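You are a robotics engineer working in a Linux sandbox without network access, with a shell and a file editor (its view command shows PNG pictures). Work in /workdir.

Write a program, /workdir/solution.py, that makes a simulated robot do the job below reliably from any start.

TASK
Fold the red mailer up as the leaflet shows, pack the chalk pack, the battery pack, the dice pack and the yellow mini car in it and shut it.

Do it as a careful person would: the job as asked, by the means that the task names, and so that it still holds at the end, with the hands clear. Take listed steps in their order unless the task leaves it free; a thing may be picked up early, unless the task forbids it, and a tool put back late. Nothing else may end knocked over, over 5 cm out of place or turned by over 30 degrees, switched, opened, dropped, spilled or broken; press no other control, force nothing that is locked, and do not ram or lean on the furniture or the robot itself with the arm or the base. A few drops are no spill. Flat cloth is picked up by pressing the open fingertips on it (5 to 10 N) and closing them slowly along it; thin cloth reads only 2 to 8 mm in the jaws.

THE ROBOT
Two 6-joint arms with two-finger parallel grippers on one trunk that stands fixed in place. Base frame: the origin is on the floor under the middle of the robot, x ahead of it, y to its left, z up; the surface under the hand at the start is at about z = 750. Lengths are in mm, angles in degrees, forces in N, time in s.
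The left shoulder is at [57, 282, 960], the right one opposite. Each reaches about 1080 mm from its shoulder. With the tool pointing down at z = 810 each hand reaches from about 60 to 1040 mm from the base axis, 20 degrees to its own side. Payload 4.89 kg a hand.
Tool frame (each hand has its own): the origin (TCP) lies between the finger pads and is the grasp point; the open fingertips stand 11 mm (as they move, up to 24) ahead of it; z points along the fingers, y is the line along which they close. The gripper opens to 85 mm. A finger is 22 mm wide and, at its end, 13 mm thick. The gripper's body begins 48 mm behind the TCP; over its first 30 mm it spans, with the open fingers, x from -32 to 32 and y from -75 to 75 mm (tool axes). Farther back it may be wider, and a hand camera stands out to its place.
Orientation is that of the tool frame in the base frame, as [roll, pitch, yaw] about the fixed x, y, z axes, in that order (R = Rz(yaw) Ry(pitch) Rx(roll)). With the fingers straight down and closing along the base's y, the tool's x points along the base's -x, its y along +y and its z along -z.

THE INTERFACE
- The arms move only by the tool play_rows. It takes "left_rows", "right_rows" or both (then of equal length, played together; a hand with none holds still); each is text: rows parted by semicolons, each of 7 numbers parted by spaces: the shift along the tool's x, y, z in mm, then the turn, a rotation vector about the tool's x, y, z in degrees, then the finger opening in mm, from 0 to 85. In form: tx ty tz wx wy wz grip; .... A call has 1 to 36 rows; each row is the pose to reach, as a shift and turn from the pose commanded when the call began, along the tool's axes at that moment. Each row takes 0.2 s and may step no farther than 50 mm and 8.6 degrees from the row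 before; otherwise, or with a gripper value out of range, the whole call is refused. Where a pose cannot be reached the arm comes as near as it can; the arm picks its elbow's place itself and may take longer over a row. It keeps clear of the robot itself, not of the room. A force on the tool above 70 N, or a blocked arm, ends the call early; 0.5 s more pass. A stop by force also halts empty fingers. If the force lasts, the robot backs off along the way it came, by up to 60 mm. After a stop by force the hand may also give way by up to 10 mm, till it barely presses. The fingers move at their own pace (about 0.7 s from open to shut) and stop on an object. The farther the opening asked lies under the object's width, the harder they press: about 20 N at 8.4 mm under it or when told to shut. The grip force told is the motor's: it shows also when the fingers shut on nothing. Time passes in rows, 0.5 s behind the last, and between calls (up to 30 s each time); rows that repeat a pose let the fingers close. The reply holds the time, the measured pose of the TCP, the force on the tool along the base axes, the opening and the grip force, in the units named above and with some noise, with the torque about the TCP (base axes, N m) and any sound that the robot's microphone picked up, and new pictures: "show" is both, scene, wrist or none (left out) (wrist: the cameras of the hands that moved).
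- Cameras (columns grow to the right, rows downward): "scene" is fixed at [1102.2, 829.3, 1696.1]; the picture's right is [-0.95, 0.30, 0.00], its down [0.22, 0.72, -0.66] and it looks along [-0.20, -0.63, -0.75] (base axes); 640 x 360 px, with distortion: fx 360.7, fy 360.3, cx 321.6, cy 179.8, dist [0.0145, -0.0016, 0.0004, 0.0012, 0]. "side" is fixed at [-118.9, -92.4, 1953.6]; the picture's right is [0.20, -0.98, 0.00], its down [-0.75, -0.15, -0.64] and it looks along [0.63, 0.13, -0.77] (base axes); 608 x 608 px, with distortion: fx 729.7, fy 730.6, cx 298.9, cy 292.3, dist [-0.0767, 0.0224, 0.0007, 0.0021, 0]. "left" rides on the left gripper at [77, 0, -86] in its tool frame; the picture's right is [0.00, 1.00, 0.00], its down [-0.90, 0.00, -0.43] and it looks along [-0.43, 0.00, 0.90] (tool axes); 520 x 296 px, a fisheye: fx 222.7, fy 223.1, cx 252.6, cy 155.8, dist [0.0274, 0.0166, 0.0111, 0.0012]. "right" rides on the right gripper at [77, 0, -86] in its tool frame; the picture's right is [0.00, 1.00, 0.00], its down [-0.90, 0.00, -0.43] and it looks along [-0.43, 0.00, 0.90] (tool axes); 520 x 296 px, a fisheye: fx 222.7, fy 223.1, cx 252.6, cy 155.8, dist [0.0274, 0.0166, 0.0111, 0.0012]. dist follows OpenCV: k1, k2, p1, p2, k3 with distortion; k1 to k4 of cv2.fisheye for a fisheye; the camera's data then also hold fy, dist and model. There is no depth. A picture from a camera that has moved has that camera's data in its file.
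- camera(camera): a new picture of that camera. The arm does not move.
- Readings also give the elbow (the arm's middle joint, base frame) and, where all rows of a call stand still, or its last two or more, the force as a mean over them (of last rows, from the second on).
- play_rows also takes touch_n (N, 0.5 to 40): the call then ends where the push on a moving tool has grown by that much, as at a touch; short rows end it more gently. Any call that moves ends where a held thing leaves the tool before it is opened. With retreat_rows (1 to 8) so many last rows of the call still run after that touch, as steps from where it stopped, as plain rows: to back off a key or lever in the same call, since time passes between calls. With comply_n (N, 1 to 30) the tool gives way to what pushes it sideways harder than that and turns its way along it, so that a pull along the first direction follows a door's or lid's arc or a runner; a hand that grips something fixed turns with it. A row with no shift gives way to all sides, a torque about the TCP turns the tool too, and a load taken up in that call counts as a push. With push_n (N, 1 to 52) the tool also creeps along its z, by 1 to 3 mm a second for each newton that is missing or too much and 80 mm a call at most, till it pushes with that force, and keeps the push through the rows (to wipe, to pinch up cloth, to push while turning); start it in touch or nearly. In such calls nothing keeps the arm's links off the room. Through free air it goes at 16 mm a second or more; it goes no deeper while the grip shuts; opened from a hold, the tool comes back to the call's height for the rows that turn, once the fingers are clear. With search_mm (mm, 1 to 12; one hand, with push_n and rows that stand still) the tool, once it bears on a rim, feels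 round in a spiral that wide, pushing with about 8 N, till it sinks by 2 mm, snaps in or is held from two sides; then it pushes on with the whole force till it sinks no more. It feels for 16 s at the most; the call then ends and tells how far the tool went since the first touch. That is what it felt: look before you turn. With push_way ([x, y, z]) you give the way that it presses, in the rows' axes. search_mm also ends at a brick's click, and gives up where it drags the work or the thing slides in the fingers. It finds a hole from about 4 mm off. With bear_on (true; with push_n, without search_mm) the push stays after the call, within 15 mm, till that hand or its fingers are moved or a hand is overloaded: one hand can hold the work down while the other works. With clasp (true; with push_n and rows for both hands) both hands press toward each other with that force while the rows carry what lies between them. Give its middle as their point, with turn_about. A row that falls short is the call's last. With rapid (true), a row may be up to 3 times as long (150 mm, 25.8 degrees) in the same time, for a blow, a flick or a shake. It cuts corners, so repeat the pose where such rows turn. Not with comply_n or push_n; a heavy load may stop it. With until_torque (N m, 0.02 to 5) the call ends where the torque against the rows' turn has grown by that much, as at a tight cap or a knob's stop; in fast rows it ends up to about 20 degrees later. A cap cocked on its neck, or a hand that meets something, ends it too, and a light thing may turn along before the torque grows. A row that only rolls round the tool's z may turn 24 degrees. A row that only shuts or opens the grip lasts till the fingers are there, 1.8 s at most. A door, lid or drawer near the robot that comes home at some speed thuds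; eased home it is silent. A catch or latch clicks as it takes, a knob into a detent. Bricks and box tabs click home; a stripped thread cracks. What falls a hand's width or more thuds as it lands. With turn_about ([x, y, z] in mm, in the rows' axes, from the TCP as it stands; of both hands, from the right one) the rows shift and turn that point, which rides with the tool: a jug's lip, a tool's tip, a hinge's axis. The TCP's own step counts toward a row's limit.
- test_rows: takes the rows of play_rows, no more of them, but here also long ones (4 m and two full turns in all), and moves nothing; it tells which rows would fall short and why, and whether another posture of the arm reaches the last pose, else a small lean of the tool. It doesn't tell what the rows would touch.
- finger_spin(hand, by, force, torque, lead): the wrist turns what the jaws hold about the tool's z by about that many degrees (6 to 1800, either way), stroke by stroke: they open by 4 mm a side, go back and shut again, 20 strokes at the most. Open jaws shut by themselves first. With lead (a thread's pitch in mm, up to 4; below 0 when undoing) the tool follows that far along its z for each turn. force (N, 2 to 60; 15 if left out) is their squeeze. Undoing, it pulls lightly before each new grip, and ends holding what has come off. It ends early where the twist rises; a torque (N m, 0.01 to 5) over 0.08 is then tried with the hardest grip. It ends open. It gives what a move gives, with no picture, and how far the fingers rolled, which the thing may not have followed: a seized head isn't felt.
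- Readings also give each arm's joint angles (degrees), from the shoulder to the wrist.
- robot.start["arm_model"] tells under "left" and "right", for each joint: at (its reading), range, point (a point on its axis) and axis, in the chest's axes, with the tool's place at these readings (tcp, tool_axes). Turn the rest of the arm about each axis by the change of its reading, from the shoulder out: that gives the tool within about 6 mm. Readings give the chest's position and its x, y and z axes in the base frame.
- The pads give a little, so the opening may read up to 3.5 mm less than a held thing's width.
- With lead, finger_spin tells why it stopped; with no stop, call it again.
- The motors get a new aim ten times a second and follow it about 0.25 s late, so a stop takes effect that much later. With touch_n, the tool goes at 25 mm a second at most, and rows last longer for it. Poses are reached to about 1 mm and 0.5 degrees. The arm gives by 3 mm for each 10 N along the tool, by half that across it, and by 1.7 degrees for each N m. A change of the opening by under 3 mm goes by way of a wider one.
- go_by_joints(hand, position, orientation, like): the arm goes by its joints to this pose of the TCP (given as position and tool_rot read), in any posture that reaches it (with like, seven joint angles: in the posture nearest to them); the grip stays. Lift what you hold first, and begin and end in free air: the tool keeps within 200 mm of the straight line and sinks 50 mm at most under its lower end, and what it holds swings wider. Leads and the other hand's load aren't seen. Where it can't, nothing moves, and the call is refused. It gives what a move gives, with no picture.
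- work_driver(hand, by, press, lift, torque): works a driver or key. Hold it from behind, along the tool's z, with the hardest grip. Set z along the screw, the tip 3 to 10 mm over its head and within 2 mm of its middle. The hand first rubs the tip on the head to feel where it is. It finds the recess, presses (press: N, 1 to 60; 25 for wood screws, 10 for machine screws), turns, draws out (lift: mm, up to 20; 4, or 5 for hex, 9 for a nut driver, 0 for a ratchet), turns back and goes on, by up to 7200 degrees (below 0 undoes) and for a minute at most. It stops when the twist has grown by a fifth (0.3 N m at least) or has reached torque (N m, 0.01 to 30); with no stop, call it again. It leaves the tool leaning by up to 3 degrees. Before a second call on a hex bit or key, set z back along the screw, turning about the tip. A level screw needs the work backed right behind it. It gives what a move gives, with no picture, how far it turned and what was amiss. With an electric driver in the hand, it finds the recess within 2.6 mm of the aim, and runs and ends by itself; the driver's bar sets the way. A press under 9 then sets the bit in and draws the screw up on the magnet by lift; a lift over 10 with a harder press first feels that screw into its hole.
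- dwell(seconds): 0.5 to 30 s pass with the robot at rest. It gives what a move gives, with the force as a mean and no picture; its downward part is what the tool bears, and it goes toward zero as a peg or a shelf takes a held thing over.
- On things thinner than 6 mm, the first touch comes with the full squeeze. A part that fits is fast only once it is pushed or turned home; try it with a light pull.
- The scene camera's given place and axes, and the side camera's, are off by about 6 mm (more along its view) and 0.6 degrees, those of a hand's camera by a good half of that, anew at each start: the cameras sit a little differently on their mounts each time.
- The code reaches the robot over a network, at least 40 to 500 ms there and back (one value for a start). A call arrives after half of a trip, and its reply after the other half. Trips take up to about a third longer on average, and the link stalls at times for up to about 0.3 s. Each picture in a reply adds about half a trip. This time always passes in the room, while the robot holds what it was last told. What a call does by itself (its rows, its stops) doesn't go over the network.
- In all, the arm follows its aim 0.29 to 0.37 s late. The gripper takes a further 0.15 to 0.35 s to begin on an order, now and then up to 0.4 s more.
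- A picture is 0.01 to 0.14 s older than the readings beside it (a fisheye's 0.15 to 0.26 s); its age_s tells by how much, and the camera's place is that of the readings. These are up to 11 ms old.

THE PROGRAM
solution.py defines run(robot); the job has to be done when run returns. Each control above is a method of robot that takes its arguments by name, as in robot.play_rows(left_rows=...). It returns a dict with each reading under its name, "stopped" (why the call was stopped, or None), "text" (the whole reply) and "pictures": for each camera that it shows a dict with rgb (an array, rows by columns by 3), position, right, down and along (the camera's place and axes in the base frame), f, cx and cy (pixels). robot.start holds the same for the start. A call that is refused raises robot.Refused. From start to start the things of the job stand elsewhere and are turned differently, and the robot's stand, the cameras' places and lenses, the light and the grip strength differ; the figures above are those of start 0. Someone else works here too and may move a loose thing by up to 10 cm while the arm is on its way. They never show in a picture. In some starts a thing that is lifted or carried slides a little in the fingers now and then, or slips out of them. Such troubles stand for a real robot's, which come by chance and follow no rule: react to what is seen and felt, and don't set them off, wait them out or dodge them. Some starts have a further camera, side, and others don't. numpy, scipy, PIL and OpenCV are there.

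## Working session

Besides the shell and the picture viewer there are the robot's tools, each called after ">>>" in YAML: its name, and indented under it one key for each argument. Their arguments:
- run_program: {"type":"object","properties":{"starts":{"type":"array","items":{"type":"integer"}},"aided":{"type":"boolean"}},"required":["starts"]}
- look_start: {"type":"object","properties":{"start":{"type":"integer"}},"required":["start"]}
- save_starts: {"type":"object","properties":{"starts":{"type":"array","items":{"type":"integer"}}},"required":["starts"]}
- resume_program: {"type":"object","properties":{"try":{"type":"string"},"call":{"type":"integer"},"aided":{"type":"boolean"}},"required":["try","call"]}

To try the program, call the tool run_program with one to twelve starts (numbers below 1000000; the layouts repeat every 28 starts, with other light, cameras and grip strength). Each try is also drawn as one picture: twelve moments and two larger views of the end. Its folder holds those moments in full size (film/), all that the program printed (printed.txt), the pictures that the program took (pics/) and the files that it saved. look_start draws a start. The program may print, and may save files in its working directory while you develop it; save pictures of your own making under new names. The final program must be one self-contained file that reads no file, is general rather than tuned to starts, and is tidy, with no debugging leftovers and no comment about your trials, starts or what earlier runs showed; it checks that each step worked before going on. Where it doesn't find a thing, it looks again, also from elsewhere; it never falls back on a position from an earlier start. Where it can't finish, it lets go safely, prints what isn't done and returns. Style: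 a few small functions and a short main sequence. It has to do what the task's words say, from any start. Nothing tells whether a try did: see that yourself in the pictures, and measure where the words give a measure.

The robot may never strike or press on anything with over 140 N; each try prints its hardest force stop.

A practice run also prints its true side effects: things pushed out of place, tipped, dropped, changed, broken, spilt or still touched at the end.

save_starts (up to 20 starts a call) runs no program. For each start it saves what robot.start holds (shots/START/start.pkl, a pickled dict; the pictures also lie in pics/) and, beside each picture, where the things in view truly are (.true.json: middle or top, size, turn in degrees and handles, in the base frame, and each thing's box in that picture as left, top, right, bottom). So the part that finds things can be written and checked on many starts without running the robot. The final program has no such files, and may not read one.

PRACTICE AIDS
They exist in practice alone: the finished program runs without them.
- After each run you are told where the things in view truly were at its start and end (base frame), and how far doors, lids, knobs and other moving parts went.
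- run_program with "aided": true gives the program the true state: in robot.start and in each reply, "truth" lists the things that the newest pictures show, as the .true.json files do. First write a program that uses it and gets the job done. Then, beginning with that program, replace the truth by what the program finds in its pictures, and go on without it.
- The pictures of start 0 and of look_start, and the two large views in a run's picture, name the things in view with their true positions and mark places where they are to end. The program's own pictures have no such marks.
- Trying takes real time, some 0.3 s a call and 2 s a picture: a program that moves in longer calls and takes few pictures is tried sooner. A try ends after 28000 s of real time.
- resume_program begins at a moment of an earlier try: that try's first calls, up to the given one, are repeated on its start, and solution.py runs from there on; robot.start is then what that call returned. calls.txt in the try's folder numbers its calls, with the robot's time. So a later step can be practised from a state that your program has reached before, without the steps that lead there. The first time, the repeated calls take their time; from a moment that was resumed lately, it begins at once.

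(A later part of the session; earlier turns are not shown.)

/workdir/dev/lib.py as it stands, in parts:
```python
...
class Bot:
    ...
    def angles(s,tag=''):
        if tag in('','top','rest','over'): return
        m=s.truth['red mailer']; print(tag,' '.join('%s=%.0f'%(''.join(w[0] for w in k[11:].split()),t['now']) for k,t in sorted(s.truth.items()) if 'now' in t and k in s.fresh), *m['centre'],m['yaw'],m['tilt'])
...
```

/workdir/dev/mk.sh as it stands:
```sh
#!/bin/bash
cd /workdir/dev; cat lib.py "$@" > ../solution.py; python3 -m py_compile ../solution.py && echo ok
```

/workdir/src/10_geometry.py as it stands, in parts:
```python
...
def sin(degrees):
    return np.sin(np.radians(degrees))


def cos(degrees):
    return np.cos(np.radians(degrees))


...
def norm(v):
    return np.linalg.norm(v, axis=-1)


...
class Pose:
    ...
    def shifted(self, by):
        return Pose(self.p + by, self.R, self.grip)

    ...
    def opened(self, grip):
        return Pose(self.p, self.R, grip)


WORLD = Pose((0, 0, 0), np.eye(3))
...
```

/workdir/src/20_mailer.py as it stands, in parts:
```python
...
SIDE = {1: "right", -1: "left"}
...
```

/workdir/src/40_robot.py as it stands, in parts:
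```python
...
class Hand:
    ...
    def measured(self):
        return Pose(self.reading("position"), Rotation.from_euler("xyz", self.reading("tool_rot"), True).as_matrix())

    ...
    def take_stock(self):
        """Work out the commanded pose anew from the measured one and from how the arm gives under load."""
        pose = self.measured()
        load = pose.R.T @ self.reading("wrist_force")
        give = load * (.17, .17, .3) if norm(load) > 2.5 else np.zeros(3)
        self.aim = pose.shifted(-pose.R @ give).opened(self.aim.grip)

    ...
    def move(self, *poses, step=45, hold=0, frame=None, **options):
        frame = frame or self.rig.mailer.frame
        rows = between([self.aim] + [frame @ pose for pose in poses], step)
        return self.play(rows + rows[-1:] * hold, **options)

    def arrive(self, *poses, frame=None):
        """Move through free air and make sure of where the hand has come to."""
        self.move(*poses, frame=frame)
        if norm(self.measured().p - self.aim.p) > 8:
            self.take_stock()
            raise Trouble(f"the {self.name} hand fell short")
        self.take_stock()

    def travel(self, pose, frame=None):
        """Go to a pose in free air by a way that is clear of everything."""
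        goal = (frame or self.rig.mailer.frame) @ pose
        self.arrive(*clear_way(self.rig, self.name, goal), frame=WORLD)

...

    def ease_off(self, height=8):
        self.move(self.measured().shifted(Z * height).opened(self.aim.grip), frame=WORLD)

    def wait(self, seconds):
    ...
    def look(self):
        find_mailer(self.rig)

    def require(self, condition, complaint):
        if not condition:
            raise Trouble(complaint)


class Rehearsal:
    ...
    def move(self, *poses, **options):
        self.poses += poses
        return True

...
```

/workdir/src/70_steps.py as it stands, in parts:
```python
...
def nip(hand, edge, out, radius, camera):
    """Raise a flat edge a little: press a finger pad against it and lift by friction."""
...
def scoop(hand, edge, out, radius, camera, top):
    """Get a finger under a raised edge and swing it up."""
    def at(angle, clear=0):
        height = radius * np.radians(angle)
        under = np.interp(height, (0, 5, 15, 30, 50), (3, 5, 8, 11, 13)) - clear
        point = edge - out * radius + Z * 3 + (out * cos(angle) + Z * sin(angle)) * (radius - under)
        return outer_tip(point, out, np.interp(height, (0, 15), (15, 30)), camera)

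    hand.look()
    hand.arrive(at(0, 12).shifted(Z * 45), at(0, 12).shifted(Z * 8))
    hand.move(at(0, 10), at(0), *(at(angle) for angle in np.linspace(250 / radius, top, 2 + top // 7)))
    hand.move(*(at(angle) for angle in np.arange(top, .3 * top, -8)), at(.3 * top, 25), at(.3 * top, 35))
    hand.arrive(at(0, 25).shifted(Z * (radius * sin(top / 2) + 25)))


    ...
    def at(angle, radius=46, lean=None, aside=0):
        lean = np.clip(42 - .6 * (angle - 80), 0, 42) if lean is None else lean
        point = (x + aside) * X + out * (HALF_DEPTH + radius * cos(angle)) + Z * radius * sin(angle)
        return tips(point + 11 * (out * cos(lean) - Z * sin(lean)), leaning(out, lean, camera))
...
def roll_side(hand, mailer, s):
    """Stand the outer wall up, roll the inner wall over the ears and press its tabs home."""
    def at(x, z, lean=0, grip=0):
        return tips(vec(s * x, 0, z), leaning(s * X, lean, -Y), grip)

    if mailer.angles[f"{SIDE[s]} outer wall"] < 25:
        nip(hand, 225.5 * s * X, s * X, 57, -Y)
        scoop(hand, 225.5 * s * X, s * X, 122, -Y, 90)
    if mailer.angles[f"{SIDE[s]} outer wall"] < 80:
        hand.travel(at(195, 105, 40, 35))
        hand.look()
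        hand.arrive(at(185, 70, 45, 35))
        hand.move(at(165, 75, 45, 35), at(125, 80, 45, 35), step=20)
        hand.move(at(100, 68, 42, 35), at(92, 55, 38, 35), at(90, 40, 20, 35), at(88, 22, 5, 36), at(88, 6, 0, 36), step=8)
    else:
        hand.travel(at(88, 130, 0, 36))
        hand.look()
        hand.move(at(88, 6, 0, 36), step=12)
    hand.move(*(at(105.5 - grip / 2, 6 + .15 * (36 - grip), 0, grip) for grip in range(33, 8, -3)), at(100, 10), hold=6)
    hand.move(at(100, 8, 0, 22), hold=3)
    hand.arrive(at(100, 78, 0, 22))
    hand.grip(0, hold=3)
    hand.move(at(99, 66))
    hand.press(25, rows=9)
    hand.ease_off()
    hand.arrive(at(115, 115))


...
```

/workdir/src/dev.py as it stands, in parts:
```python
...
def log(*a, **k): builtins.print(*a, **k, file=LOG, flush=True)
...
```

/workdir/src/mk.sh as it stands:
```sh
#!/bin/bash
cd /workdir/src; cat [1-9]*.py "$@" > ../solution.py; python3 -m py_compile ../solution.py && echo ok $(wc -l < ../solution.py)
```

```bash
cd /workdir
tail -20 runs/039_start19/log.txt; tail -4 runs/039_start19/trace.txt;  tail -8 runs/039_start47/log.txt; tail -4 runs/039_start47/trace.txt
```

```text
  look 2 [ 685.   70. -166.] tilt 0 
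  look 6 [ 685.   70. -166.] tilt 0 
raise the front wall way 16 left call 6 t 7.8
  look 9 [ 685.   70. -166.] tilt 0 
  look 14 [ 686.   71. -166.] tilt 0 
  look 25 [ 687.   70. -167.] tilt 0 fw=13
Traceback (most recent call last):
  File "solution.py", line 1096, in run
    perform(rig, fit[0]); survey(rig); log('  done' if step.done(rig.mailer) else '  NOT DONE', rig.heard)
    ~~~~~~~^^^^^^^^^^^^^
  File "solution.py", line 1032, in perform
    holder.arrive(*way.pin[-2::-1])
    ~~~~~~~~~~~~~^^^^^^^^^^^^^^^^^^
  File "solution.py", line 430, in arrive
    raise Trouble(f"the {self.name} hand fell short")
<run_path>.Trouble: the right hand fell short

28 42 scoop:717 *L [-38.4 -93.1 58.4] F[ 0.1 -0.2 -0.4] g85.3 R [40.8 11.9 7.8] F[ 7.1 2.8 38.7] g0.0 
29 43 scoop:718 *L [-39.2 -96.4 78.4] F[-0. -0.1 0.4] g85.3 R [40.8 11.9 7.8] F[ 6.6 1.8 39.7] g0.0 
30 44 perform:1031 L [-39.9 -95.8 77.5] F[0.9 0.5 0. ] g85.3 *R [42.6 12.7 8.4] F[-1.3 -0.6 2.7] g0.0 
31 45 perform:1032 L [-39.9 -95.7 77.6] F[-0.3 -0.7 -0.2] g85.3 *R [ 42. 11.9 133.3] F[ 0.3 -0.3 0. ] g0.0 
    ~~~~~~~^^^^^^^^^^^^^
  File "solution.py", line 1032, in perform
    holder.arrive(*way.pin[-2::-1])
    ~~~~~~~~~~~~~^^^^^^^^^^^^^^^^^^
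  File "solution.py", line 430, in arrive
    raise Trouble(f"the {self.name} hand fell short")
<run_path>.Trouble: the right hand fell short

26 47 scoop:717 *L [-40.5 -91.4 61.9] F[ 0.1 -0.2 -0.7] g85.4 R [41.1 8.5 7.8] F[ 5.8 1.9 38.5] g0.0 
27 48 scoop:718 *L [-39.8 -95.3 80.8] F[ 0.7 0.8 -0.3] g85.4 R [41.1 8.5 7.8] F[ 6.7 2.3 39. ] g0.0 
28 49 perform:1031 L [-40.6 -95.4 79.9] F[ 0.3 -0.5 -0.1] g85.4 *R [42.7 9.8 8.4] F[1.5 0.3 5.5] g0.0 
29 51 perform:1032 L [-40.4 -95.3 79.9] F[ 0.4 -0.6 -0.3] g85.4 *R [ 41.8 10.2 131.6] F[0.2 0.7 0.2] g0.0 
```

```bash
cd /workdir/src; python3 - <<'E'
s=open('40_robot.py').read()
old=s[s.index("    def arrive(self"):s.index("    def travel(self")]
new='''    def arrive(self, *poses, frame=None):
        """Move through free air and make sure of where the hand has come to."""
        self.move(*poses, frame=frame)
        goal = self.aim
        self.take_stock()
        if norm(self.aim.p - goal.p) > 3.5:
            self.move(goal, frame=WORLD)
            self.take_stock()
        self.require(norm(self.aim.p - goal.p) < 7, f"the {self.name} hand fell short")

'''
s=s.replace(old,new)
s=s.replace('''    def ease_off(self, height=8):
        self.move(self.measured().shifted(Z * height).opened(self.aim.grip), frame=WORLD)
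''','''    def ease_off(self):
        self.move(self.measured().shifted(Z * 18).opened(self.aim.grip), frame=WORLD)
        self.take_stock()
''')
open('40_robot.py','w').write(s)
E
./mk.sh dev.py aid.py
```

```text
ok 1101
```

>>> run_program:
  starts: [19,47]
  aided: true

```text
start 19: the program ran to its end; ended at 371 s after 190 calls; force stops 1, the hardest at 70 N; side effects: mailer is still touched; mailer left front ear is still touched; mailer left back ear is still touched; mailer left inner is still touched; picture: runs/040_start19/film.png
truly, at the start (base frame, mm): red mailer middle [685.0, 70.0, 751.0], turned -166.0 degrees; chalk pack middle [514.0, -242.0, 767.0], turned 52.0 degrees; red mailer inside top [686.0, 66.0, 753.0], turned -166.0 degrees; battery pack middle [456.0, -202.0, 767.0], turned 58.0 degrees; dice pack middle [399.0, -161.0, 768.0], turned 64.0 degrees; yellow mini car middle [571.0, -282.0, 769.0], turned 49.0 degrees; goods board middle [485.0, -222.0, 754.0], turned 55.0 degrees; red mailer right front ear middle [544.0, 123.0, 751.0], turned to -0.0 degrees (shut 90.0, open 0.0); red mailer right outer wall middle [556.0, 39.0, 751.0], turned to -0.0 degrees (shut 90.0, open 0.0); red mailer right wall top middle [524.0, 31.0, 751.0], turned to 0.0 degrees (shut 90.0, open 0.0); red mailer right inner wall middle [493.0, 24.0, 751.0], turned to 0.0 degrees (shut 90.0, open 0.0); red mailer right lid wing middle [615.0, -123.0, 751.0], turned to 0.0 degrees (shut 90.0, open 0.0); red mailer front wall middle [665.0, 154.0, 751.0], turned to 0.0 degrees (shut 90.0, open 0.0); red mailer right back ear middle [584.0, -41.0, 751.0], turned to 0.0 degrees (shut 90.0, open 0.0); red mailer back wall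 middle [706.0, -13.0, 751.0], turned to -0.0 degrees (shut 90.0, open 0.0); red mailer tuck flap middle [745.0, -174.0, 751.0], turned to -0.0 degrees (shut 90.0, open 0.0)
truly, at the end (base frame, mm): red mailer middle [601.0, 151.0, 751.0], turned -107.0 degrees; chalk pack middle [514.0, -242.0, 767.0], turned 52.0 degrees; red mailer inside top [605.0, 150.0, 753.0], turned -107.0 degrees; battery pack middle [456.0, -202.0, 767.0], turned 58.0 degrees; dice pack middle [399.0, -161.0, 768.0], turned 64.0 degrees; yellow mini car middle [571.0, -282.0, 769.0], turned 49.0 degrees; red mailer left inner wall middle [640.0, 278.0, 792.0], turned to 44.9 degrees (shut 90.0, open 0.0); red mailer left back ear middle [663.0, 242.0, 780.0], turned to 78.3 degrees (shut 90.0, open 0.0); red mailer left outer wall middle [640.0, 277.0, 761.0], turned to 18.7 degrees (shut 90.0, open 0.0); red mailer left wall top middle [647.0, 302.0, 774.0], turned to 84.4 degrees (shut 90.0, open 0.0); red mailer left front ear middle [601.0, 261.0, 780.0], turned to 79.0 degrees (shut 90.0, open 0.0); red mailer front wall middle [546.0, 168.0, 781.0], turned to 89.2 degrees (shut 90.0, open 0.0); red mailer right front ear middle [541.0, 64.0, 780.0], turned to 88.5 degrees (shut 90.0, open 0.0); red mailer right back ear middle [602.0, 45.0, 780.0], turned to 87.3 degrees (shut 90.0, open 0.0); red mailer back wall middle [655.0, 134.0, 781.0], turned to 89.1 degrees (shut 90.0, open 0.0); red mailer left lid wing middle [706.0, 238.0, 863.0], turned to -0.0 degrees (shut 90.0, open 0.0)
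truly, parts that move: red mailer right front ear turns from 90 (shut) to 0 (open) degrees: -0 at the start, -70.1 to 152.2 on the way, 88.5 at the end; red mailer right outer wall turns from 90 (shut) to 0 (open) degrees: -0 at the start, -0 to 0.3 on the way, 0.1 at the end; red mailer right wall top turns from 90 (shut) to 0 (open) degrees: 0 at the start, 0 to 0.1 on the way, 0.1 at the end; red mailer right inner wall turns from 90 (shut) to 0 (open) degrees: 0 at the start, 0 to 0 on the way, 0 at the end; red mailer right lid wing turns from 90 (shut) to 0 (open) degrees: 0 at the start, 0 to 8.1 on the way, 1.2 at the end; red mailer front wall turns from 90 (shut) to 0 (open) degrees: 0 at the start, 0 to 158.4 on the way, 89.2 at the end; red mailer right back ear turns from 90 (shut) to 0 (open) degrees: 0 at the start, -72.7 to 150.4 on the way, 87.3 at the end; red mailer back wall turns from 90 (shut) to 0 (open) degrees: -0 at the start, -0 to 159.2 on the way, 89.1 at the end

start 47: the program ran to its end; ended at 412 s after 180 calls; force stops 1, the hardest at 70 N; side effects: mailer is still touched; mailer left inner is still touched; picture: runs/040_start47/film.png
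truly, at the start (base frame, mm): red mailer middle [685.0, 70.0, 751.0], turned -166.0 degrees; chalk pack middle [514.0, -242.0, 767.0], turned 52.0 degrees; red mailer inside top [686.0, 66.0, 753.0], turned -166.0 degrees; battery pack middle [456.0, -202.0, 767.0], turned 58.0 degrees; dice pack middle [399.0, -162.0, 768.0], turned 64.0 degrees; yellow mini car middle [571.0, -282.0, 769.0], turned 49.0 degrees; red mailer right front ear middle [544.0, 123.0, 751.0], turned to -0.0 degrees (shut 90.0, open 0.0); red mailer right outer wall middle [556.0, 39.0, 751.0], turned to -0.0 degrees (shut 90.0, open 0.0); red mailer right wall top middle [524.0, 31.0, 751.0], turned to 0.0 degrees (shut 90.0, open 0.0); red mailer right inner wall middle [493.0, 23.0, 751.0], turned to 0.0 degrees (shut 90.0, open 0.0); red mailer front wall middle [665.0, 154.0, 751.0], turned to 0.0 degrees (shut 90.0, open 0.0); goods board middle [485.0, -222.0, 754.0], turned 55.0 degrees; red mailer tuck flap middle [745.0, -174.0, 751.0], turned to -0.0 degrees (shut 90.0, open 0.0); red mailer right back ear middle [584.0, -42.0, 751.0], turned to 0.0 degrees (shut 90.0, open 0.0); red mailer right lid wing middle [615.0, -123.0, 751.0], turned to 0.0 degrees (shut 90.0, open 0.0); red mailer back wall middle [706.0, -14.0, 751.0], turned to -0.0 degrees (shut 90.0, open 0.0)
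truly, at the end (base frame, mm): red mailer middle [613.0, 164.0, 752.0], turned -107.0 degrees; chalk pack middle [514.0, -242.0, 767.0], turned 52.0 degrees; red mailer inside top [617.0, 163.0, 753.0], turned -107.0 degrees; battery pack middle [456.0, -202.0, 767.0], turned 58.0 degrees; dice pack middle [399.0, -162.0, 768.0], turned 64.0 degrees; yellow mini car middle [571.0, -282.0, 769.0], turned 49.0 degrees; red mailer left inner wall middle [648.0, 277.0, 821.0], turned to 79.9 degrees (shut 90.0, open 0.0); red mailer right front ear middle [552.0, 78.0, 781.0], turned to 88.8 degrees (shut 90.0, open 0.0); red mailer left wall top middle [654.0, 299.0, 802.0], turned to 14.2 degrees (shut 90.0, open 0.0); red mailer left outer wall middle [649.0, 280.0, 775.0], turned to 52.5 degrees (shut 90.0, open 0.0); red mailer right back ear middle [616.0, 57.0, 782.0], turned to 86.8 degrees (shut 90.0, open 0.0); red mailer left front ear middle [611.0, 269.0, 781.0], turned to 90.0 degrees (shut 90.0, open 0.0); red mailer left back ear middle [675.0, 251.0, 782.0], turned to 87.1 degrees (shut 90.0, open 0.0); red mailer front wall middle [558.0, 181.0, 781.0], turned to 87.7 degrees (shut 90.0, open 0.0); red mailer right outer wall middle [574.0, 37.0, 752.0], turned to 0.3 degrees (shut 90.0, open 0.0); red mailer left lid wing middle [726.0, 249.0, 862.0], turned to -0.0 degrees (shut 90.0, open 0.0)
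truly, parts that move: red mailer right front ear turns from 90 (shut) to 0 (open) degrees: -0 at the start, -68.2 to 152.1 on the way, 88.8 at the end; red mailer right outer wall turns from 90 (shut) to 0 (open) degrees: -0 at the start, -0 to 0.8 on the way, 0.3 at the end; red mailer right wall top turns from 90 (shut) to 0 (open) degrees: 0 at the start, 0 to 0.1 on the way, 0 at the end; red mailer right inner wall turns from 90 (shut) to 0 (open) degrees: 0 at the start, 0 to 0.1 on the way, 0 at the end; red mailer front wall turns from 90 (shut) to 0 (open) degrees: 0 at the start, 0 to 157.8 on the way, 87.7 at the end; red mailer tuck flap turns from 90 (shut) to 0 (open) degrees: -0 at the start, -0.7 to -0 on the way, -0.6 at the end; red mailer right back ear turns from 90 (shut) to 0 (open) degrees: 0 at the start, -73.5 to 148.7 on the way, 86.8 at the end; red mailer right lid wing turns from 90 (shut) to 0 (open) degrees: 0 at the start, 0 to 8.8 on the way, 1.2 at the end
```

```bash
cd /workdir; for r in 19 47; do grep -v "^    \|File" runs/040_start$r/log.txt | cut -c1-170 | tail -42; done; tail -22 runs/040_start19/trace.txt; echo; tail -8 runs/040_start47/trace.txt
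```

```text
  look 2 [ 685.   70. -166.] tilt 0 
  look 6 [ 685.   70. -166.] tilt 0 
raise the front wall way 16 left call 6 t 7.7
  look 9 [ 685.   70. -166.] tilt 0 
  look 15 [ 686.   71. -166.] tilt 0 
  look 27 [ 687.   69. -167.] tilt 0 fw=14
  look 37 [ 687.   69. -167.] tilt 0 fw=45
  done 
fold the back wall way 1 right call 37 t 54.1
  look 41 [ 687.   69. -167.] tilt 0 fw=45
  look 46 [ 687.   69. -167.] tilt 0 fw=45
  look 55 [ 687.   70. -168.] tilt 0 fw=45 l=8
  look 61 [ 687.   70. -168.] tilt 0 fw=45 bw=18 l=10
  look 75 [ 687.   70. -168.] tilt 0 fw=45 bw=94 l=-17 rbe=-41 lbe=-41
  done 
slid to [ 607.  170. -108.]
  look 86 [ 605.  168. -108.] tilt 0 fw=45 bw=87 l=-17 rbe=-41 lbe=-41
fold the front wall way 5 right call 86 t 181.7
  look 89 [ 605.  168. -108.] tilt 0 fw=45 bw=87 l=-17 rbe=-41 lbe=-41
  look 94 [ 605.  168. -108.] tilt 0 fw=45 bw=87 l=-17 rbe=-41 lbe=-41
  look 106 [ 607.  168. -107.] tilt 0 fw=94 bw=87 l=-17 rfe=-39 rbe=-41 lfe=-39 lbe=-41
  done 
fold the right ears way 1 right call 106 t 223.3
  look 109 [ 607.  168. -107.] tilt 0 fw=94 bw=87 l=-17 rfe=-39 rbe=-41 lfe=-39 lbe=-41
  look 114 [ 607.  168. -107.] tilt 0 fw=94 bw=87 l=-17 rfe=-39 rbe=-41 lfe=-39 lbe=-41
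  look 121 [ 608.  168. -107.] tilt 0 fw=88 bw=87 l=-17 rfe=89 rbe=-41 lfe=-39 lbe=-41
  look 132 [ 608.  168. -107.] tilt 0 fw=88 bw=85 l=-17 rfe=89 rbe=88 lfe=-39 lbe=-41
  done 
fold the left ears way 0 left call 132 t 276.6
  look 135 [ 608.  168. -107.] tilt 0 fw=88 bw=85 l=-17 rfe=89 rbe=88 lfe=-39 lbe=-41
  look 141 [ 609.  168. -107.] tilt 0 fw=88 bw=85 l=-17 rfe=89 rbe=88 lfe=-39 lbe=-41
  look 148 [ 609.  169. -107.] tilt 0 fw=89 bw=85 l=-17 rfe=89 rbe=88 lfe=89 lbe=-41
  look 159 [ 609.  169. -107.] tilt 0 fw=89 bw=87 l=-17 rfe=89 rbe=88 lfe=89 lbe=87
  done 
roll the left side wall way 0 left call 159 t 325.0
  look 162 [ 609.  169. -107.] tilt 0 fw=89 bw=87 l=-17 rfe=89 rbe=88 lfe=89 lbe=87
  look 167 [ 610.  169. -107.] tilt 0 fw=89 bw=87 l=-17 rfe=89 rbe=88 lfe=89 lbe=87
  look 176 [ 610.  169. -107.] tilt 0 fw=89 bw=87 l=-17 rfe=89 rbe=88 lfe=89 lbe=87 liw=8
  look 184 [ 610.  169. -107.] tilt 0 fw=89 bw=87 l=-17 rfe=89 rbe=88 lfe=89 lbe=87 low=38 liw=9
Traceback (most recent call last):
<run_path>.Trouble: the left arm was stopped: stopped in row 2 (right hand): the force on the tool passed its limit at 70 N (the readings are from after the stop); the co

  look 2 [ 685.   70. -166.] tilt 0 
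  look 6 [ 685.   70. -166.] tilt 0 
raise the front wall way 16 left call 6 t 8.7
  look 9 [ 685.   70. -166.] tilt 0 
  look 14 [ 686.   70. -166.] tilt 0 
  look 24 [ 686.   70. -167.] tilt 0 fw=14
  look 34 [ 686.   69. -167.] tilt 0 fw=47
  done 
fold the back wall way 1 right call 34 t 59.4
  look 37 [ 686.   69. -167.] tilt 0 fw=47
  look 42 [ 687.   69. -167.] tilt 0 fw=47
  look 51 [ 687.   70. -167.] tilt 0 fw=47 l=8
  look 57 [ 687.   70. -167.] tilt 0 fw=47 bw=17 l=10
  look 69 [ 687.   71. -167.] tilt 0 fw=47 bw=94 l=-18 rbe=-42 lbe=-42
  done 
slid to [ 607.  171. -107.]
  look 79 [ 609.  169. -107.] tilt 0 fw=46 bw=88 l=-18 rbe=-42 lbe=-42
fold the front wall way 5 right call 79 t 196.5
  look 82 [ 609.  169. -107.] tilt 0 fw=46 bw=88 l=-18 rbe=-42 lbe=-42
  look 87 [ 610.  169. -107.] tilt 0 fw=46 bw=87 l=-18 rbe=-42 lbe=-42
  look 97 [ 611.  168. -107.] tilt 0 fw=94 bw=87 l=-18 rfe=-38 rbe=-42 lfe=-38 lbe=-42
  done 
fold the right ears way 1 right call 97 t 240.9
  look 100 [ 611.  168. -107.] tilt 0 fw=94 bw=87 l=-18 rfe=-38 rbe=-42 lfe=-38 lbe=-42
  look 105 [ 612.  168. -107.] tilt 0 fw=93 bw=87 l=-18 rfe=-38 rbe=-42 lfe=-38 lbe=-42
  look 112 [ 612.  168. -107.] tilt 0 fw=86 bw=87 l=-18 rfe=89 rbe=-42 lfe=-38 lbe=-42
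  look 122 [ 613.  169. -107.] tilt 0 fw=86 bw=86 l=-18 rfe=89 rbe=87 lfe=-38 lbe=-42
  done 
fold the left ears way 0 left call 122 t 300.1
  look 125 [ 613.  169. -107.] tilt 0 fw=86 bw=86 l=-18 rfe=89 rbe=87 lfe=-38 lbe=-42
  look 130 [ 613.  169. -107.] tilt 0 fw=86 bw=86 l=-18 rfe=89 rbe=87 lfe=-38 lbe=-42
  look 137 [ 613.  169. -107.] tilt 0 fw=88 bw=86 l=-18 rfe=89 rbe=87 lfe=90 lbe=-42
  look 148 [ 613.  168. -107.] tilt 0 fw=88 bw=86 l=-18 rfe=89 rbe=87 lfe=90 lbe=87
  done 
roll the left side wall way 0 left call 148 t 354.3
  look 152 [ 613.  168. -107.] tilt 0 fw=88 bw=86 l=-18 rfe=89 rbe=87 lfe=90 lbe=87
  look 158 [ 613.  169. -107.] tilt 0 fw=88 bw=86 l=-18 rfe=89 rbe=87 lfe=90 lbe=87
  look 167 [ 614.  169. -107.] tilt 0 fw=88 bw=86 l=-18 rfe=89 rbe=87 lfe=90 lbe=87 liw=9
  look 174 [ 614.  169. -107.] tilt 0 fw=88 bw=86 l=-18 rfe=89 rbe=87 lfe=90 lbe=87 low=37 liw=9
Traceback (most recent call last):
<run_path>.Trouble: the left arm was stopped: stopped in row 2 (right hand): the force on the tool passed its limit at 70 N (the readings are from after the stop); the co

163 329 perform:1031 L [ -53.6 -140.7 326.9] F[-0. 0.4 0. ] g85.3 *R [ 55.5 -13.3 8.2] F[-0.6 1.2 0.1] g0.0 
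164 332 perform:1032 L [ -53. -141.6 327.5] F[-0.8 -0.5 0.1] g85.3 *R [ 54.8 -12.8 4. ] F[ 9.1 -6.3 38.4] g0.0 
165 335 nip:688 *L [-192. -2.3 77.9] F[ 0.5 -0.5 -1. ] g85.3 R [ 54.7 -12.7 4. ] F[ 8.1 -6. 40. ] g0.0 
168 336 nip:691 *L [-190.4 0. 13.8] F[-0.6 -0.2 -0.1] g85.3 R [ 54.9 -13.6 4. ] F[ 9.1 -6.3 38.6] g0.0 
169 337 nip:692 *L [-189.3 1.9 6.5] F[-0.6 -0.1 -0.8] g85.3 R [ 54.8 -13.6 4. ] F[ 7.7 -6.3 38.5] g0.0 
170 339 nip:693 *L [-189.2 1.4 0.2] F[ 0.1 -1. 5. ] g85.7 R [ 54.8 -13.5 4. ] F[ 8.4 -5.1 38.7] g0.0 
171 341 nip:694 *L [-183.4 1.3 -0.6] F[-2.3 1.2 1.8] g86.3 R [ 54.7 -13.4 4. ] F[ 7.9 -6.6 38.5] g0.0 
172 342 nip:697 *L [-183. 1.4 -0.8] F[-17.5 -0.4 3.8] g86.9 R [ 54.8 -13.4 4. ] F[ 8.5 -4.7 38.2] g0.0 
173 344 nip:701 *L [-170.8 1.9 36. ] F[-9.5 -0.3 4.2] g85.8 R [ 54.8 -13.3 4. ] F[ 7.4 -5.1 37.9] g0.0 
174 346 nip:703 *L [-198. 0.2 58.9] F[-0.2 -1. 0.2] g85.4 R [ 54.8 -13.3 4. ] F[ 7. -6.5 37.6] g0.0 
177 347 scoop:718 *L [-194.5 -1.9 23.9] F[ 0.7 -0.8 -0.5] g85.4 R [ 54.8 -13.2 4. ] F[ 7.3 -5.2 40. ] g0.0 
178 352 scoop:719 *L [-65.8 3.6 130.5] F[-0.2 -0.6 0.4] g85.4 R [ 54.6 -13. 4. ] F[ 7.2 -4.5 40.4] g0.0 
179 354 scoop:720 *L [-193.8 3.6 87.5] F[-0.6 0. 0.3] g85.4 R [ 54.5 -13. 4. ] F[ 6.3 -3.6 40.3] g0.0 
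180 355 scoop:721 *L [-203.7 2.3 122.6] F[ 1.1 -0.3 0. ] g85.4 R [ 54.5 -13. 4.1] F[ 5.8 -3.6 39.3] g0.0 
181 356 scoop:721 *L [-207.2 -0.3 125.6] F[-0.3 -0.4 -0.7] g85.4 R [ 54.5 -13. 4. ] F[ 6.6 -3.2 39.8] g0.0 
182 359 roll_side:798 *L [-195.9 0.2 105. ] F[0.2 0.1 0.4] g34.8 R [ 54.4 -12.9 4. ] F[ 6.7 -3.6 39.8] g0.0 
185 360 roll_side:800 *L [-182.9 -0.4 70.1] F[ 0.6 -0.6 0.3] g34.8 R [ 54.4 -12.9 4. ] F[ 6.6 -3.8 41. ] g0.0 
186 361 roll_side:801 *L [-127. -0.7 79.2] F[-1.6 0.9 0.1] g35.4 R [ 54.2 -12.8 4.1] F[ 5.7 -3.2 39.2] g0.0 
187 365 roll_side:802 *L [-96.5 2. 28.9] F[-13.8 -7.2 30.9] g70.5 R [ 54.2 -12.8 4. ] F[ 6. -3.3 41.3] g0.0 
188 369 roll_side:807 *L [-102.2 1.6 17.3] F[-2.7 3.6 1.8] g63.6 R [ 54.2 -12.8 4. ] F[ 7.4 -4.8 42. ] g0.0 
189 370 roll_side:808 *L [-103.1 1.5 15.2] F[-2.9 0.7 4.5] g64.4 R [ 54.1 -12.6 4. ] F[ 7.8 -4.8 41.7] g0.0 
190 371 roll_side:809 *L [-104.3 0.8 39.7] F[-1.7 3.8 6.3] g38.0 R [ 54.2 -14.1 5.3] F[-0.9 -0.3 1.4] g0.0 stopped in row 2 (right hand): the force on the tool passed its limit at 70 N (the readings are from after the stop); the commanded pose is now the measured one

171 393 scoop:721 *L [-207. -0.8 125.9] F[ 0.5 -0.8 -0.2] g85.2 R [ 54.2 -13.5 4.1] F[ 5.9 -5.7 40.7] g0.1 
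172 396 roll_side:798 *L [-195.3 0.1 104.5] F[-0.6 0.7 0.6] g35.0 R [ 54.2 -13.4 4.1] F[ 6.9 -5.5 39.5] g0.1 
175 398 roll_side:800 *L [-183. -0.1 69. ] F[-0.4 -0.1 0.1] g35.0 R [ 54. -13.2 3.9] F[ 5.8 -4.5 39.9] g0.1 
176 399 roll_side:801 *L [-126. -1.4 80.7] F[-0.2 -0.6 0.7] g35.0 R [ 53.9 -13.2 3.9] F[ 5.7 -4.2 39. ] g0.1 
177 404 roll_side:802 *L [-92.3 0.3 20.8] F[-8.8 -2.7 17.3] g64.0 R [ 53.9 -13.1 3.9] F[ 7.1 -5. 42.6] g0.1 
178 408 roll_side:807 *L [-101.3 -0.3 16.7] F[-1.2 1.1 0.1] g64.0 R [ 53.9 -13. 3.9] F[ 6.4 -3.9 41.3] g0.1 
179 410 roll_side:808 *L [-101.8 -0.2 16.1] F[-3.4 0.8 4. ] g64.6 R [ 53.9 -13. 3.9] F[ 5.6 -4.2 40.5] g0.1 
180 412 roll_side:809 *L [-104.6 -0.6 67.1] F[-8.4 -3.9 13.3] g32.7 R [ 54.7 -13.5 4.6] F[ 1.5 -0.5 4.7] g0.1 stopped in row 2 (right hand): the force on the tool passed its limit at 70 N (the readings are from after the stop); the commanded pose is now the measured one
```

```bash
cd /workdir/src; python3 - <<'E'
s=open('70_steps.py').read()
old=s[s.index("    if mailer.angles[f\"{SIDE[s]} outer wall\"] < 25:"):s.index("        hand.move(at(100, 68, 42, 35)")]
new='''    def under_strip(angle, radius, lean):
        return at(116 + radius * cos(angle), radius * sin(angle) - 10, lean, 35)

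    outer = f"{SIDE[s]} outer wall"
    if mailer.angles[outer] < 32:
        nip(hand, 225.5 * s * X, s * X, 57, -Y)
        scoop(hand, 225.5 * s * X, s * X, 122, -Y, 108)
        hand.look()
        hand.require(mailer.angles[outer] > 32, "the side strip is still flat")
    if mailer.angles[outer] < 80:
        angle = np.clip(mailer.angles[outer], 42, 60) - 10
        hand.travel(under_strip(angle + 5, 150, 20))
        hand.look()
        hand.move(under_strip(angle, 125, 28), under_strip(angle + 8, 108, 34), at(165, 75, 40, 35), at(125, 80, 45, 35), step=20)
'''
s=s.replace(old,new)
s=s.replace('''top, 2 + top // 7)))
''','''top, 2 + top // 7)), hold=5)
''')
open('70_steps.py','w').write(s)
E
./mk.sh dev.py aid.py
```

```text
ok 1107
```

>>> run_program:
  starts: [19,47]
  aided: true

```text
start 19: the program did not end by itself; ended at 554 s after 292 calls; force stops 0; side effects: none; picture: runs/041_start19/film.png
truly, at the start (base frame, mm): red mailer middle [685.0, 70.0, 751.0], turned -166.0 degrees; chalk pack middle [514.0, -242.0, 767.0], turned 52.0 degrees; red mailer inside top [686.0, 66.0, 753.0], turned -166.0 degrees; battery pack middle [456.0, -202.0, 767.0], turned 58.0 degrees; dice pack middle [399.0, -161.0, 768.0], turned 64.0 degrees; yellow mini car middle [571.0, -282.0, 769.0], turned 49.0 degrees; goods board middle [485.0, -222.0, 754.0], turned 55.0 degrees; red mailer right front ear middle [544.0, 123.0, 751.0], turned to -0.0 degrees (shut 90.0, open 0.0); red mailer right outer wall middle [556.0, 39.0, 751.0], turned to -0.0 degrees (shut 90.0, open 0.0); red mailer right wall top middle [524.0, 31.0, 751.0], turned to 0.0 degrees (shut 90.0, open 0.0); red mailer right inner wall middle [493.0, 24.0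, 751.0], turned to 0.0 degrees (shut 90.0, open 0.0); red mailer right lid wing middle [615.0, -123.0, 751.0], turned to 0.0 degrees (shut 90.0, open 0.0); red mailer front wall middle [665.0, 154.0, 751.0], turned to 0.0 degrees (shut 90.0, open 0.0); red mailer right back ear middle [584.0, -41.0, 751.0], turned to 0.0 degrees (shut 90.0, open 0.0); red mailer back wall middle [706.0, -13.0, 751.0], turned to -0.0 degrees (shut 90.0, open 0.0); red mailer tuck flap middle [745.0, -174.0, 751.0], turned to -0.0 degrees (shut 90.0, open 0.0)
truly, at the end (base frame, mm): red mailer middle [620.0, 169.0, 751.0], turned -108.0 degrees; chalk pack middle [514.0, -242.0, 767.0], turned 52.0 degrees; red mailer inside top [624.0, 168.0, 753.0], turned -108.0 degrees; battery pack middle [456.0, -202.0, 767.0], turned 58.0 degrees; dice pack middle [399.0, -161.0, 768.0], turned 64.0 degrees; yellow mini car middle [571.0, -282.0, 769.0], turned 49.0 degrees; red mailer right lid wing middle [656.0, 60.0, 870.0], turned to 88.3 degrees (shut 90.0, open 0.0); red mailer tuck flap middle [735.0, 132.0, 933.0], turned to -0.4 degrees (shut 90.0, open 0.0); red mailer right wall top middle [590.0, 73.0, 810.0], turned to 92.6 degrees (shut 90.0, open 0.0); red mailer lid middle [702.0, 143.0, 860.0], turned to -20.1 degrees (shut 90.0, open 0.0); red mailer left lid wing middle [711.0, 236.0, 870.0], turned to 91.2 degrees (shut 90.0, open 0.0); red mailer right outer wall middle [589.0, 70.0, 781.0], turned to 89.5 degrees (shut 90.0, open 0.0); red mailer right front ear middle [559.0, 83.0, 780.0], turned to 89.5 degrees (shut 90.0, open 0.0); red mailer right inner wall middle [591.0, 77.0, 781.0], turned to 86.7 degrees (shut 90.0, open 0.0); red mailer right back ear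 middle [623.0, 63.0, 782.0], turned to 89.4 degrees (shut 90.0, open 0.0); red mailer left wall top middle [650.0, 264.0, 810.0], turned to 93.0 degrees (shut 90.0, open 0.0)
truly, parts that move: red mailer right front ear turns from 90 (shut) to 0 (open) degrees: -0 at the start, -70.2 to 154.1 on the way, 89.5 at the end; red mailer right outer wall turns from 90 (shut) to 0 (open) degrees: -0 at the start, -0.1 to 90.4 on the way, 89.5 at the end; red mailer right wall top turns from 90 (shut) to 0 (open) degrees: 0 at the start, -0.1 to 98.8 on the way, 92.6 at the end; red mailer right inner wall turns from 90 (shut) to 0 (open) degrees: 0 at the start, 0 to 108.7 on the way, 86.7 at the end; red mailer right lid wing turns from 90 (shut) to 0 (open) degrees: 0 at the start, 0 to 149.9 on the way, 88.3 at the end; red mailer front wall turns from 90 (shut) to 0 (open) degrees: 0 at the start, 0 to 158.4 on the way, 88.8 at the end; red mailer right back ear turns from 90 (shut) to 0 (open) degrees: 0 at the start, -74.4 to 149.5 on the way, 89.4 at the end; red mailer back wall turns from 90 (shut) to 0 (open) degrees: -0 at the start, -0 to 159.7 on the way, 84.6 at the end

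start 47: the program ran to its end; ended at 970 s after 439 calls; force stops 0; side effects: none; picture: runs/041_start47/film.png
truly, at the start (base frame, mm): red mailer middle [685.0, 70.0, 751.0], turned -166.0 degrees; chalk pack middle [514.0, -242.0, 767.0], turned 52.0 degrees; red mailer inside top [686.0, 66.0, 753.0], turned -166.0 degrees; battery pack middle [456.0, -202.0, 767.0], turned 58.0 degrees; dice pack middle [399.0, -162.0, 768.0], turned 64.0 degrees; yellow mini car middle [571.0, -282.0, 769.0], turned 49.0 degrees; red mailer right front ear middle [544.0, 123.0, 751.0], turned to -0.0 degrees (shut 90.0, open 0.0); red mailer right outer wall middle [556.0, 39.0, 751.0], turned to -0.0 degrees (shut 90.0, open 0.0); red mailer right wall top middle [524.0, 31.0, 751.0], turned to 0.0 degrees (shut 90.0, open 0.0); red mailer right inner wall middle [493.0, 23.0, 751.0], turned to 0.0 degrees (shut 90.0, open 0.0); red mailer front wall middle [665.0, 154.0, 751.0], turned to 0.0 degrees (shut 90.0, open 0.0); goods board middle [485.0, -222.0, 754.0], turned 55.0 degrees; red mailer tuck flap middle [745.0, -174.0, 751.0], turned to -0.0 degrees (shut 90.0, open 0.0); red mailer right back ear middle [584.0, -42.0, 751.0], turned to 0.0 degrees (shut 90.0, open 0.0); red mailer right lid wing middle [615.0, -123.0, 751.0], turned to 0.0 degrees (shut 90.0, open 0.0); red mailer back wall middle [706.0, -14.0, 751.0], turned to -0.0 degrees (shut 90.0, open 0.0)
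truly, at the end (base frame, mm): red mailer middle [532.0, 111.0, 751.0], turned -115.0 degrees; chalk pack middle [562.0, 172.0, 761.0], turned 155.0 degrees; red mailer inside top [535.0, 109.0, 753.0], turned -115.0 degrees; battery pack middle [545.0, 142.0, 761.0], turned 155.0 degrees; dice pack middle [532.0, 102.0, 762.0], turned 155.0 degrees; yellow mini car middle [514.0, 62.0, 763.0], turned 155.0 degrees; red mailer right lid wing middle [595.0, -21.0, 841.0], turned to 88.1 degrees (shut 90.0, open 0.0); red mailer right wall top middle [489.0, 20.0, 810.0], turned to 93.4 degrees (shut 90.0, open 0.0); red mailer left wall top middle [574.0, 202.0, 810.0], turned to 93.1 degrees (shut 90.0, open 0.0); red mailer right outer wall middle [488.0, 17.0, 781.0], turned to 89.5 degrees (shut 90.0, open 0.0); red mailer right inner wall middle [491.0, 24.0, 781.0], turned to 85.9 degrees (shut 90.0, open 0.0); red mailer right back ear middle [520.0, 6.0, 782.0], turned to 89.4 degrees (shut 90.0, open 0.0); red mailer right front ear middle [459.0, 34.0, 781.0], turned to 89.5 degrees (shut 90.0, open 0.0); red mailer front wall middle [479.0, 136.0, 781.0], turned to 87.3 degrees (shut 90.0, open 0.0); red mailer left front ear middle [544.0, 216.0, 781.0], turned to 89.5 degrees (shut 90.0, open 0.0); red mailer left inner wall middle [573.0, 198.0, 781.0], turned to 86.2 degrees (shut 90.0, open 0.0)
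truly, parts that move: red mailer right front ear turns from 90 (shut) to 0 (open) degrees: -0 at the start, -70.5 to 154.6 on the way, 89.5 at the end; red mailer right outer wall turns from 90 (shut) to 0 (open) degrees: -0 at the start, -0 to 90.5 on the way, 89.5 at the end; red mailer right wall top turns from 90 (shut) to 0 (open) degrees: 0 at the start, 0 to 97.7 on the way, 93.4 at the end; red mailer right inner wall turns from 90 (shut) to 0 (open) degrees: 0 at the start, 0 to 109.1 on the way, 85.9 at the end; red mailer front wall turns from 90 (shut) to 0 (open) degrees: 0 at the start, 0 to 158.5 on the way, 87.3 at the end; red mailer tuck flap turns from 90 (shut) to 0 (open) degrees: -0 at the start, -1.2 to 107.9 on the way, 46.1 at the end; red mailer right back ear turns from 90 (shut) to 0 (open) degrees: 0 at the start, -73.9 to 148.5 on the way, 89.4 at the end; red mailer right lid wing turns from 90 (shut) to 0 (open) degrees: 0 at the start, 0 to 157.6 on the way, 88.1 at the end
```

```bash
cd /workdir; cat runs/041_start19/printed.txt | tail -12; cat > src/show.sh <<'E'
#!/bin/bash
# show.sh run_dir from_pattern
sed -n "/$2/,\$p" /workdir/runs/$1/log.txt | grep -v "^    \|File" | sed -E 's/ [lr](fe|be)=(8[6-9]|9[01])//g; s/ [lr]ow=(89|90) [lr]wt=9[0-4] [lr]iw=(8[5-9]|9[0-2])/ ok/g; s/ tilt 0//' | cut -c1-200 | awk '{k=$0; sub(/^  look [0-9]+/,"",k); if(k!=p)print; p=k}'
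E
chmod +x src/show.sh; src/show.sh 041_start19 "roll the left"; src/show.sh 041_start47 "roll the left"
```

```text
roll the left side wall way 0 left call 160 t 327.6
  look 164 [ 609.  168. -108.] fw=89 bw=88 l=-18
  look 170 [ 609.  169. -108.] fw=89 bw=88 l=-18
  look 179 [ 610.  169. -107.] fw=89 bw=88 l=-18 liw=8
  look 185 [ 610.  169. -107.] fw=89 bw=88 l=-18 low=46 lwt=4 liw=10
  look 205 [ 610.  169. -107.] fw=89 bw=88 l=-18 ok
  done heard: click, click
roll the right side wall way 1 right call 205 t 395.0
  look 208 [ 610.  169. -107.] fw=89 bw=88 l=-18 ok
  look 214 [ 611.  169. -108.] fw=89 bw=88 l=-18 ok
  look 223 [ 612.  169. -108.] fw=89 bw=88 l=-18 riw=8 ok
  look 229 [ 612.  169. -108.] fw=89 bw=88 l=-18 row=46 rwt=4 riw=10 ok
  look 249 [ 612.  169. -108.] fw=89 bw=88 l=-18 ok ok
  done heard: click, click
fold the right lid wing way 1 right call 249 t 467.6
  look 253 [ 612.  169. -108.] fw=89 bw=88 l=-18 ok ok
  look 258 [ 613.  169. -108.] fw=89 bw=85 l=-22 ok ok
  look 271 [ 617.  169. -108.] fw=89 bw=85 l=-20 rlw=88 ok ok
  done 
fold the left lid wing way 0 left call 271 t 509.7
  look 274 [ 617.  169. -108.] fw=89 bw=85 l=-20 rlw=88 ok ok
  look 279 [ 618.  169. -108.] fw=89 bw=85 l=-20 rlw=88 ok ok
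  look 292 [ 620.  169. -108.] fw=89 bw=85 l=-20 rlw=88 ok llw=91 ok
  done 
roll the left side wall way 0 left call 150 t 360.1
  look 153 [ 652.  189. -128.] fw=88 bw=87 l=-17 lfe=92
  look 158 [ 653.  189. -128.] fw=88 bw=87 l=-17 lfe=92
  look 167 [ 653.  190. -128.] fw=88 bw=87 l=-17 liw=7
  look 173 [ 653.  190. -128.] fw=88 bw=87 l=-17 low=46 lwt=5 liw=9
  look 193 [ 654.  190. -128.] fw=87 bw=87 l=-17 ok
  done heard: click, click
roll the right side wall way 1 right call 193 t 438.3
  look 196 [ 654.  190. -128.] fw=87 bw=87 l=-17 ok
  look 210 [ 656.  191. -128.] fw=87 bw=87 l=-17 riw=8 ok
  look 216 [ 656.  191. -128.] fw=87 bw=87 l=-17 row=46 rwt=4 riw=9 ok
  look 219 [ 656.  191. -128.] fw=87 bw=87 l=-17 row=46 rwt=3 riw=9 ok
  look 235 [ 656.  191. -128.] fw=87 bw=87 l=-17 ok ok
  done heard: click, click
fold the right lid wing way 1 right call 235 t 522.2
  look 238 [ 656.  191. -128.] fw=87 bw=87 l=-17 ok ok
  look 243 [ 657.  190. -128.] fw=87 bw=85 l=-19 ok ok
  look 256 [ 660.  189. -128.] fw=87 bw=84 l=-19 rlw=88 ok ok
  done 
slid to [ 520.  109. -118.]
  look 266 [ 521.  109. -118.] fw=87 bw=85 l=-19 rlw=88 ok ok
fold the left lid wing way 0 left call 266 t 620.8
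  look 269 [ 521.  109. -118.] fw=87 bw=85 l=-19 rlw=88 ok ok
  look 274 [ 522.  109. -118.] fw=87 bw=85 l=-19 rlw=88 ok ok
  look 287 [ 524.  107. -118.] fw=87 bw=84 l=-19 rlw=88 ok llw=94 ok
  done 
crease the tuck flap way 4 left call 287 t 671.3
  look 290 [ 524.  107. -118.] fw=87 bw=84 l=-19 rlw=88 ok llw=94 ok
  look 295 [ 522.  105. -117.] fw=87 bw=85 l=-19 rlw=88 ok llw=94 ok
  look 310 [ 522.  104. -117.] fw=87 bw=85 l=-19 tf=59 rlw=88 ok llw=94 ok
  done 
  look 312 [ 522.  104. -117.] fw=87 bw=85 l=-19 tf=59 rlw=88 ok llw=94 ok
  look 320 [ 526.  107. -115.] fw=87 bw=85 l=-19 tf=59 rlw=88 ok llw=94 ok
  look 329 [ 528.  110. -115.] fw=87 bw=85 l=-19 tf=59 rlw=88 ok llw=94 ok
  look 351 [ 529.  110. -115.] fw=87 bw=85 l=-19 tf=59 rlw=88 ok llw=94 ok
chalk pack [-67.5   0.5  11. ] -90.0
battery pack [-33.6  -1.3  11. ] -90.0
dice pack [ 8.2  3.8 12. ] -90.0
yellow mini car [52.   4.4 13. ] -90.0
shut the lid way 5 right call 377 t 847.2
  look 380 [ 529.  110. -115.] fw=87 bw=85 l=-19 tf=59 rlw=88 ok llw=94 ok
  look 389 [ 529.  110. -115.] fw=87 bw=85 l=-59 tf=50 rlw=88 ok llw=94 ok
  look 392 [ 529.  110. -115.] fw=87 bw=85 l=-68 tf=61 rlw=88 ok llw=94 ok
  look 395 [ 530.  109. -115.] fw=87 bw=85 l=-73 tf=45 rlw=88 ok llw=94 ok
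  look 399 [ 530.  109. -115.] fw=87 bw=85 l=-112 tf=46 rlw=88 ok llw=94 ok
  look 408 [ 530.  110. -115.] fw=87 bw=85 l=-71 tf=46 rlw=88 ok llw=94 ok
  NOT DONE 
shut the lid way 5 right call 408 t 908.2
  look 411 [ 530.  110. -115.] fw=87 bw=85 l=-71 tf=46 rlw=88 ok llw=94 ok
  look 416 [ 531.  110. -115.] fw=87 bw=85 l=-71 tf=46 rlw=88 ok llw=93 ok
  look 426 [ 531.  110. -115.] fw=87 bw=85 l=-75 tf=46 rlw=88 ok llw=93 ok
  look 430 [ 532.  110. -115.] fw=87 bw=85 l=-118 tf=46 rlw=88 ok llw=93 ok
  look 439 [ 532.  111. -115.] fw=87 bw=85 l=-75 tf=46 rlw=88 ok llw=93 ok
  NOT DONE 
```

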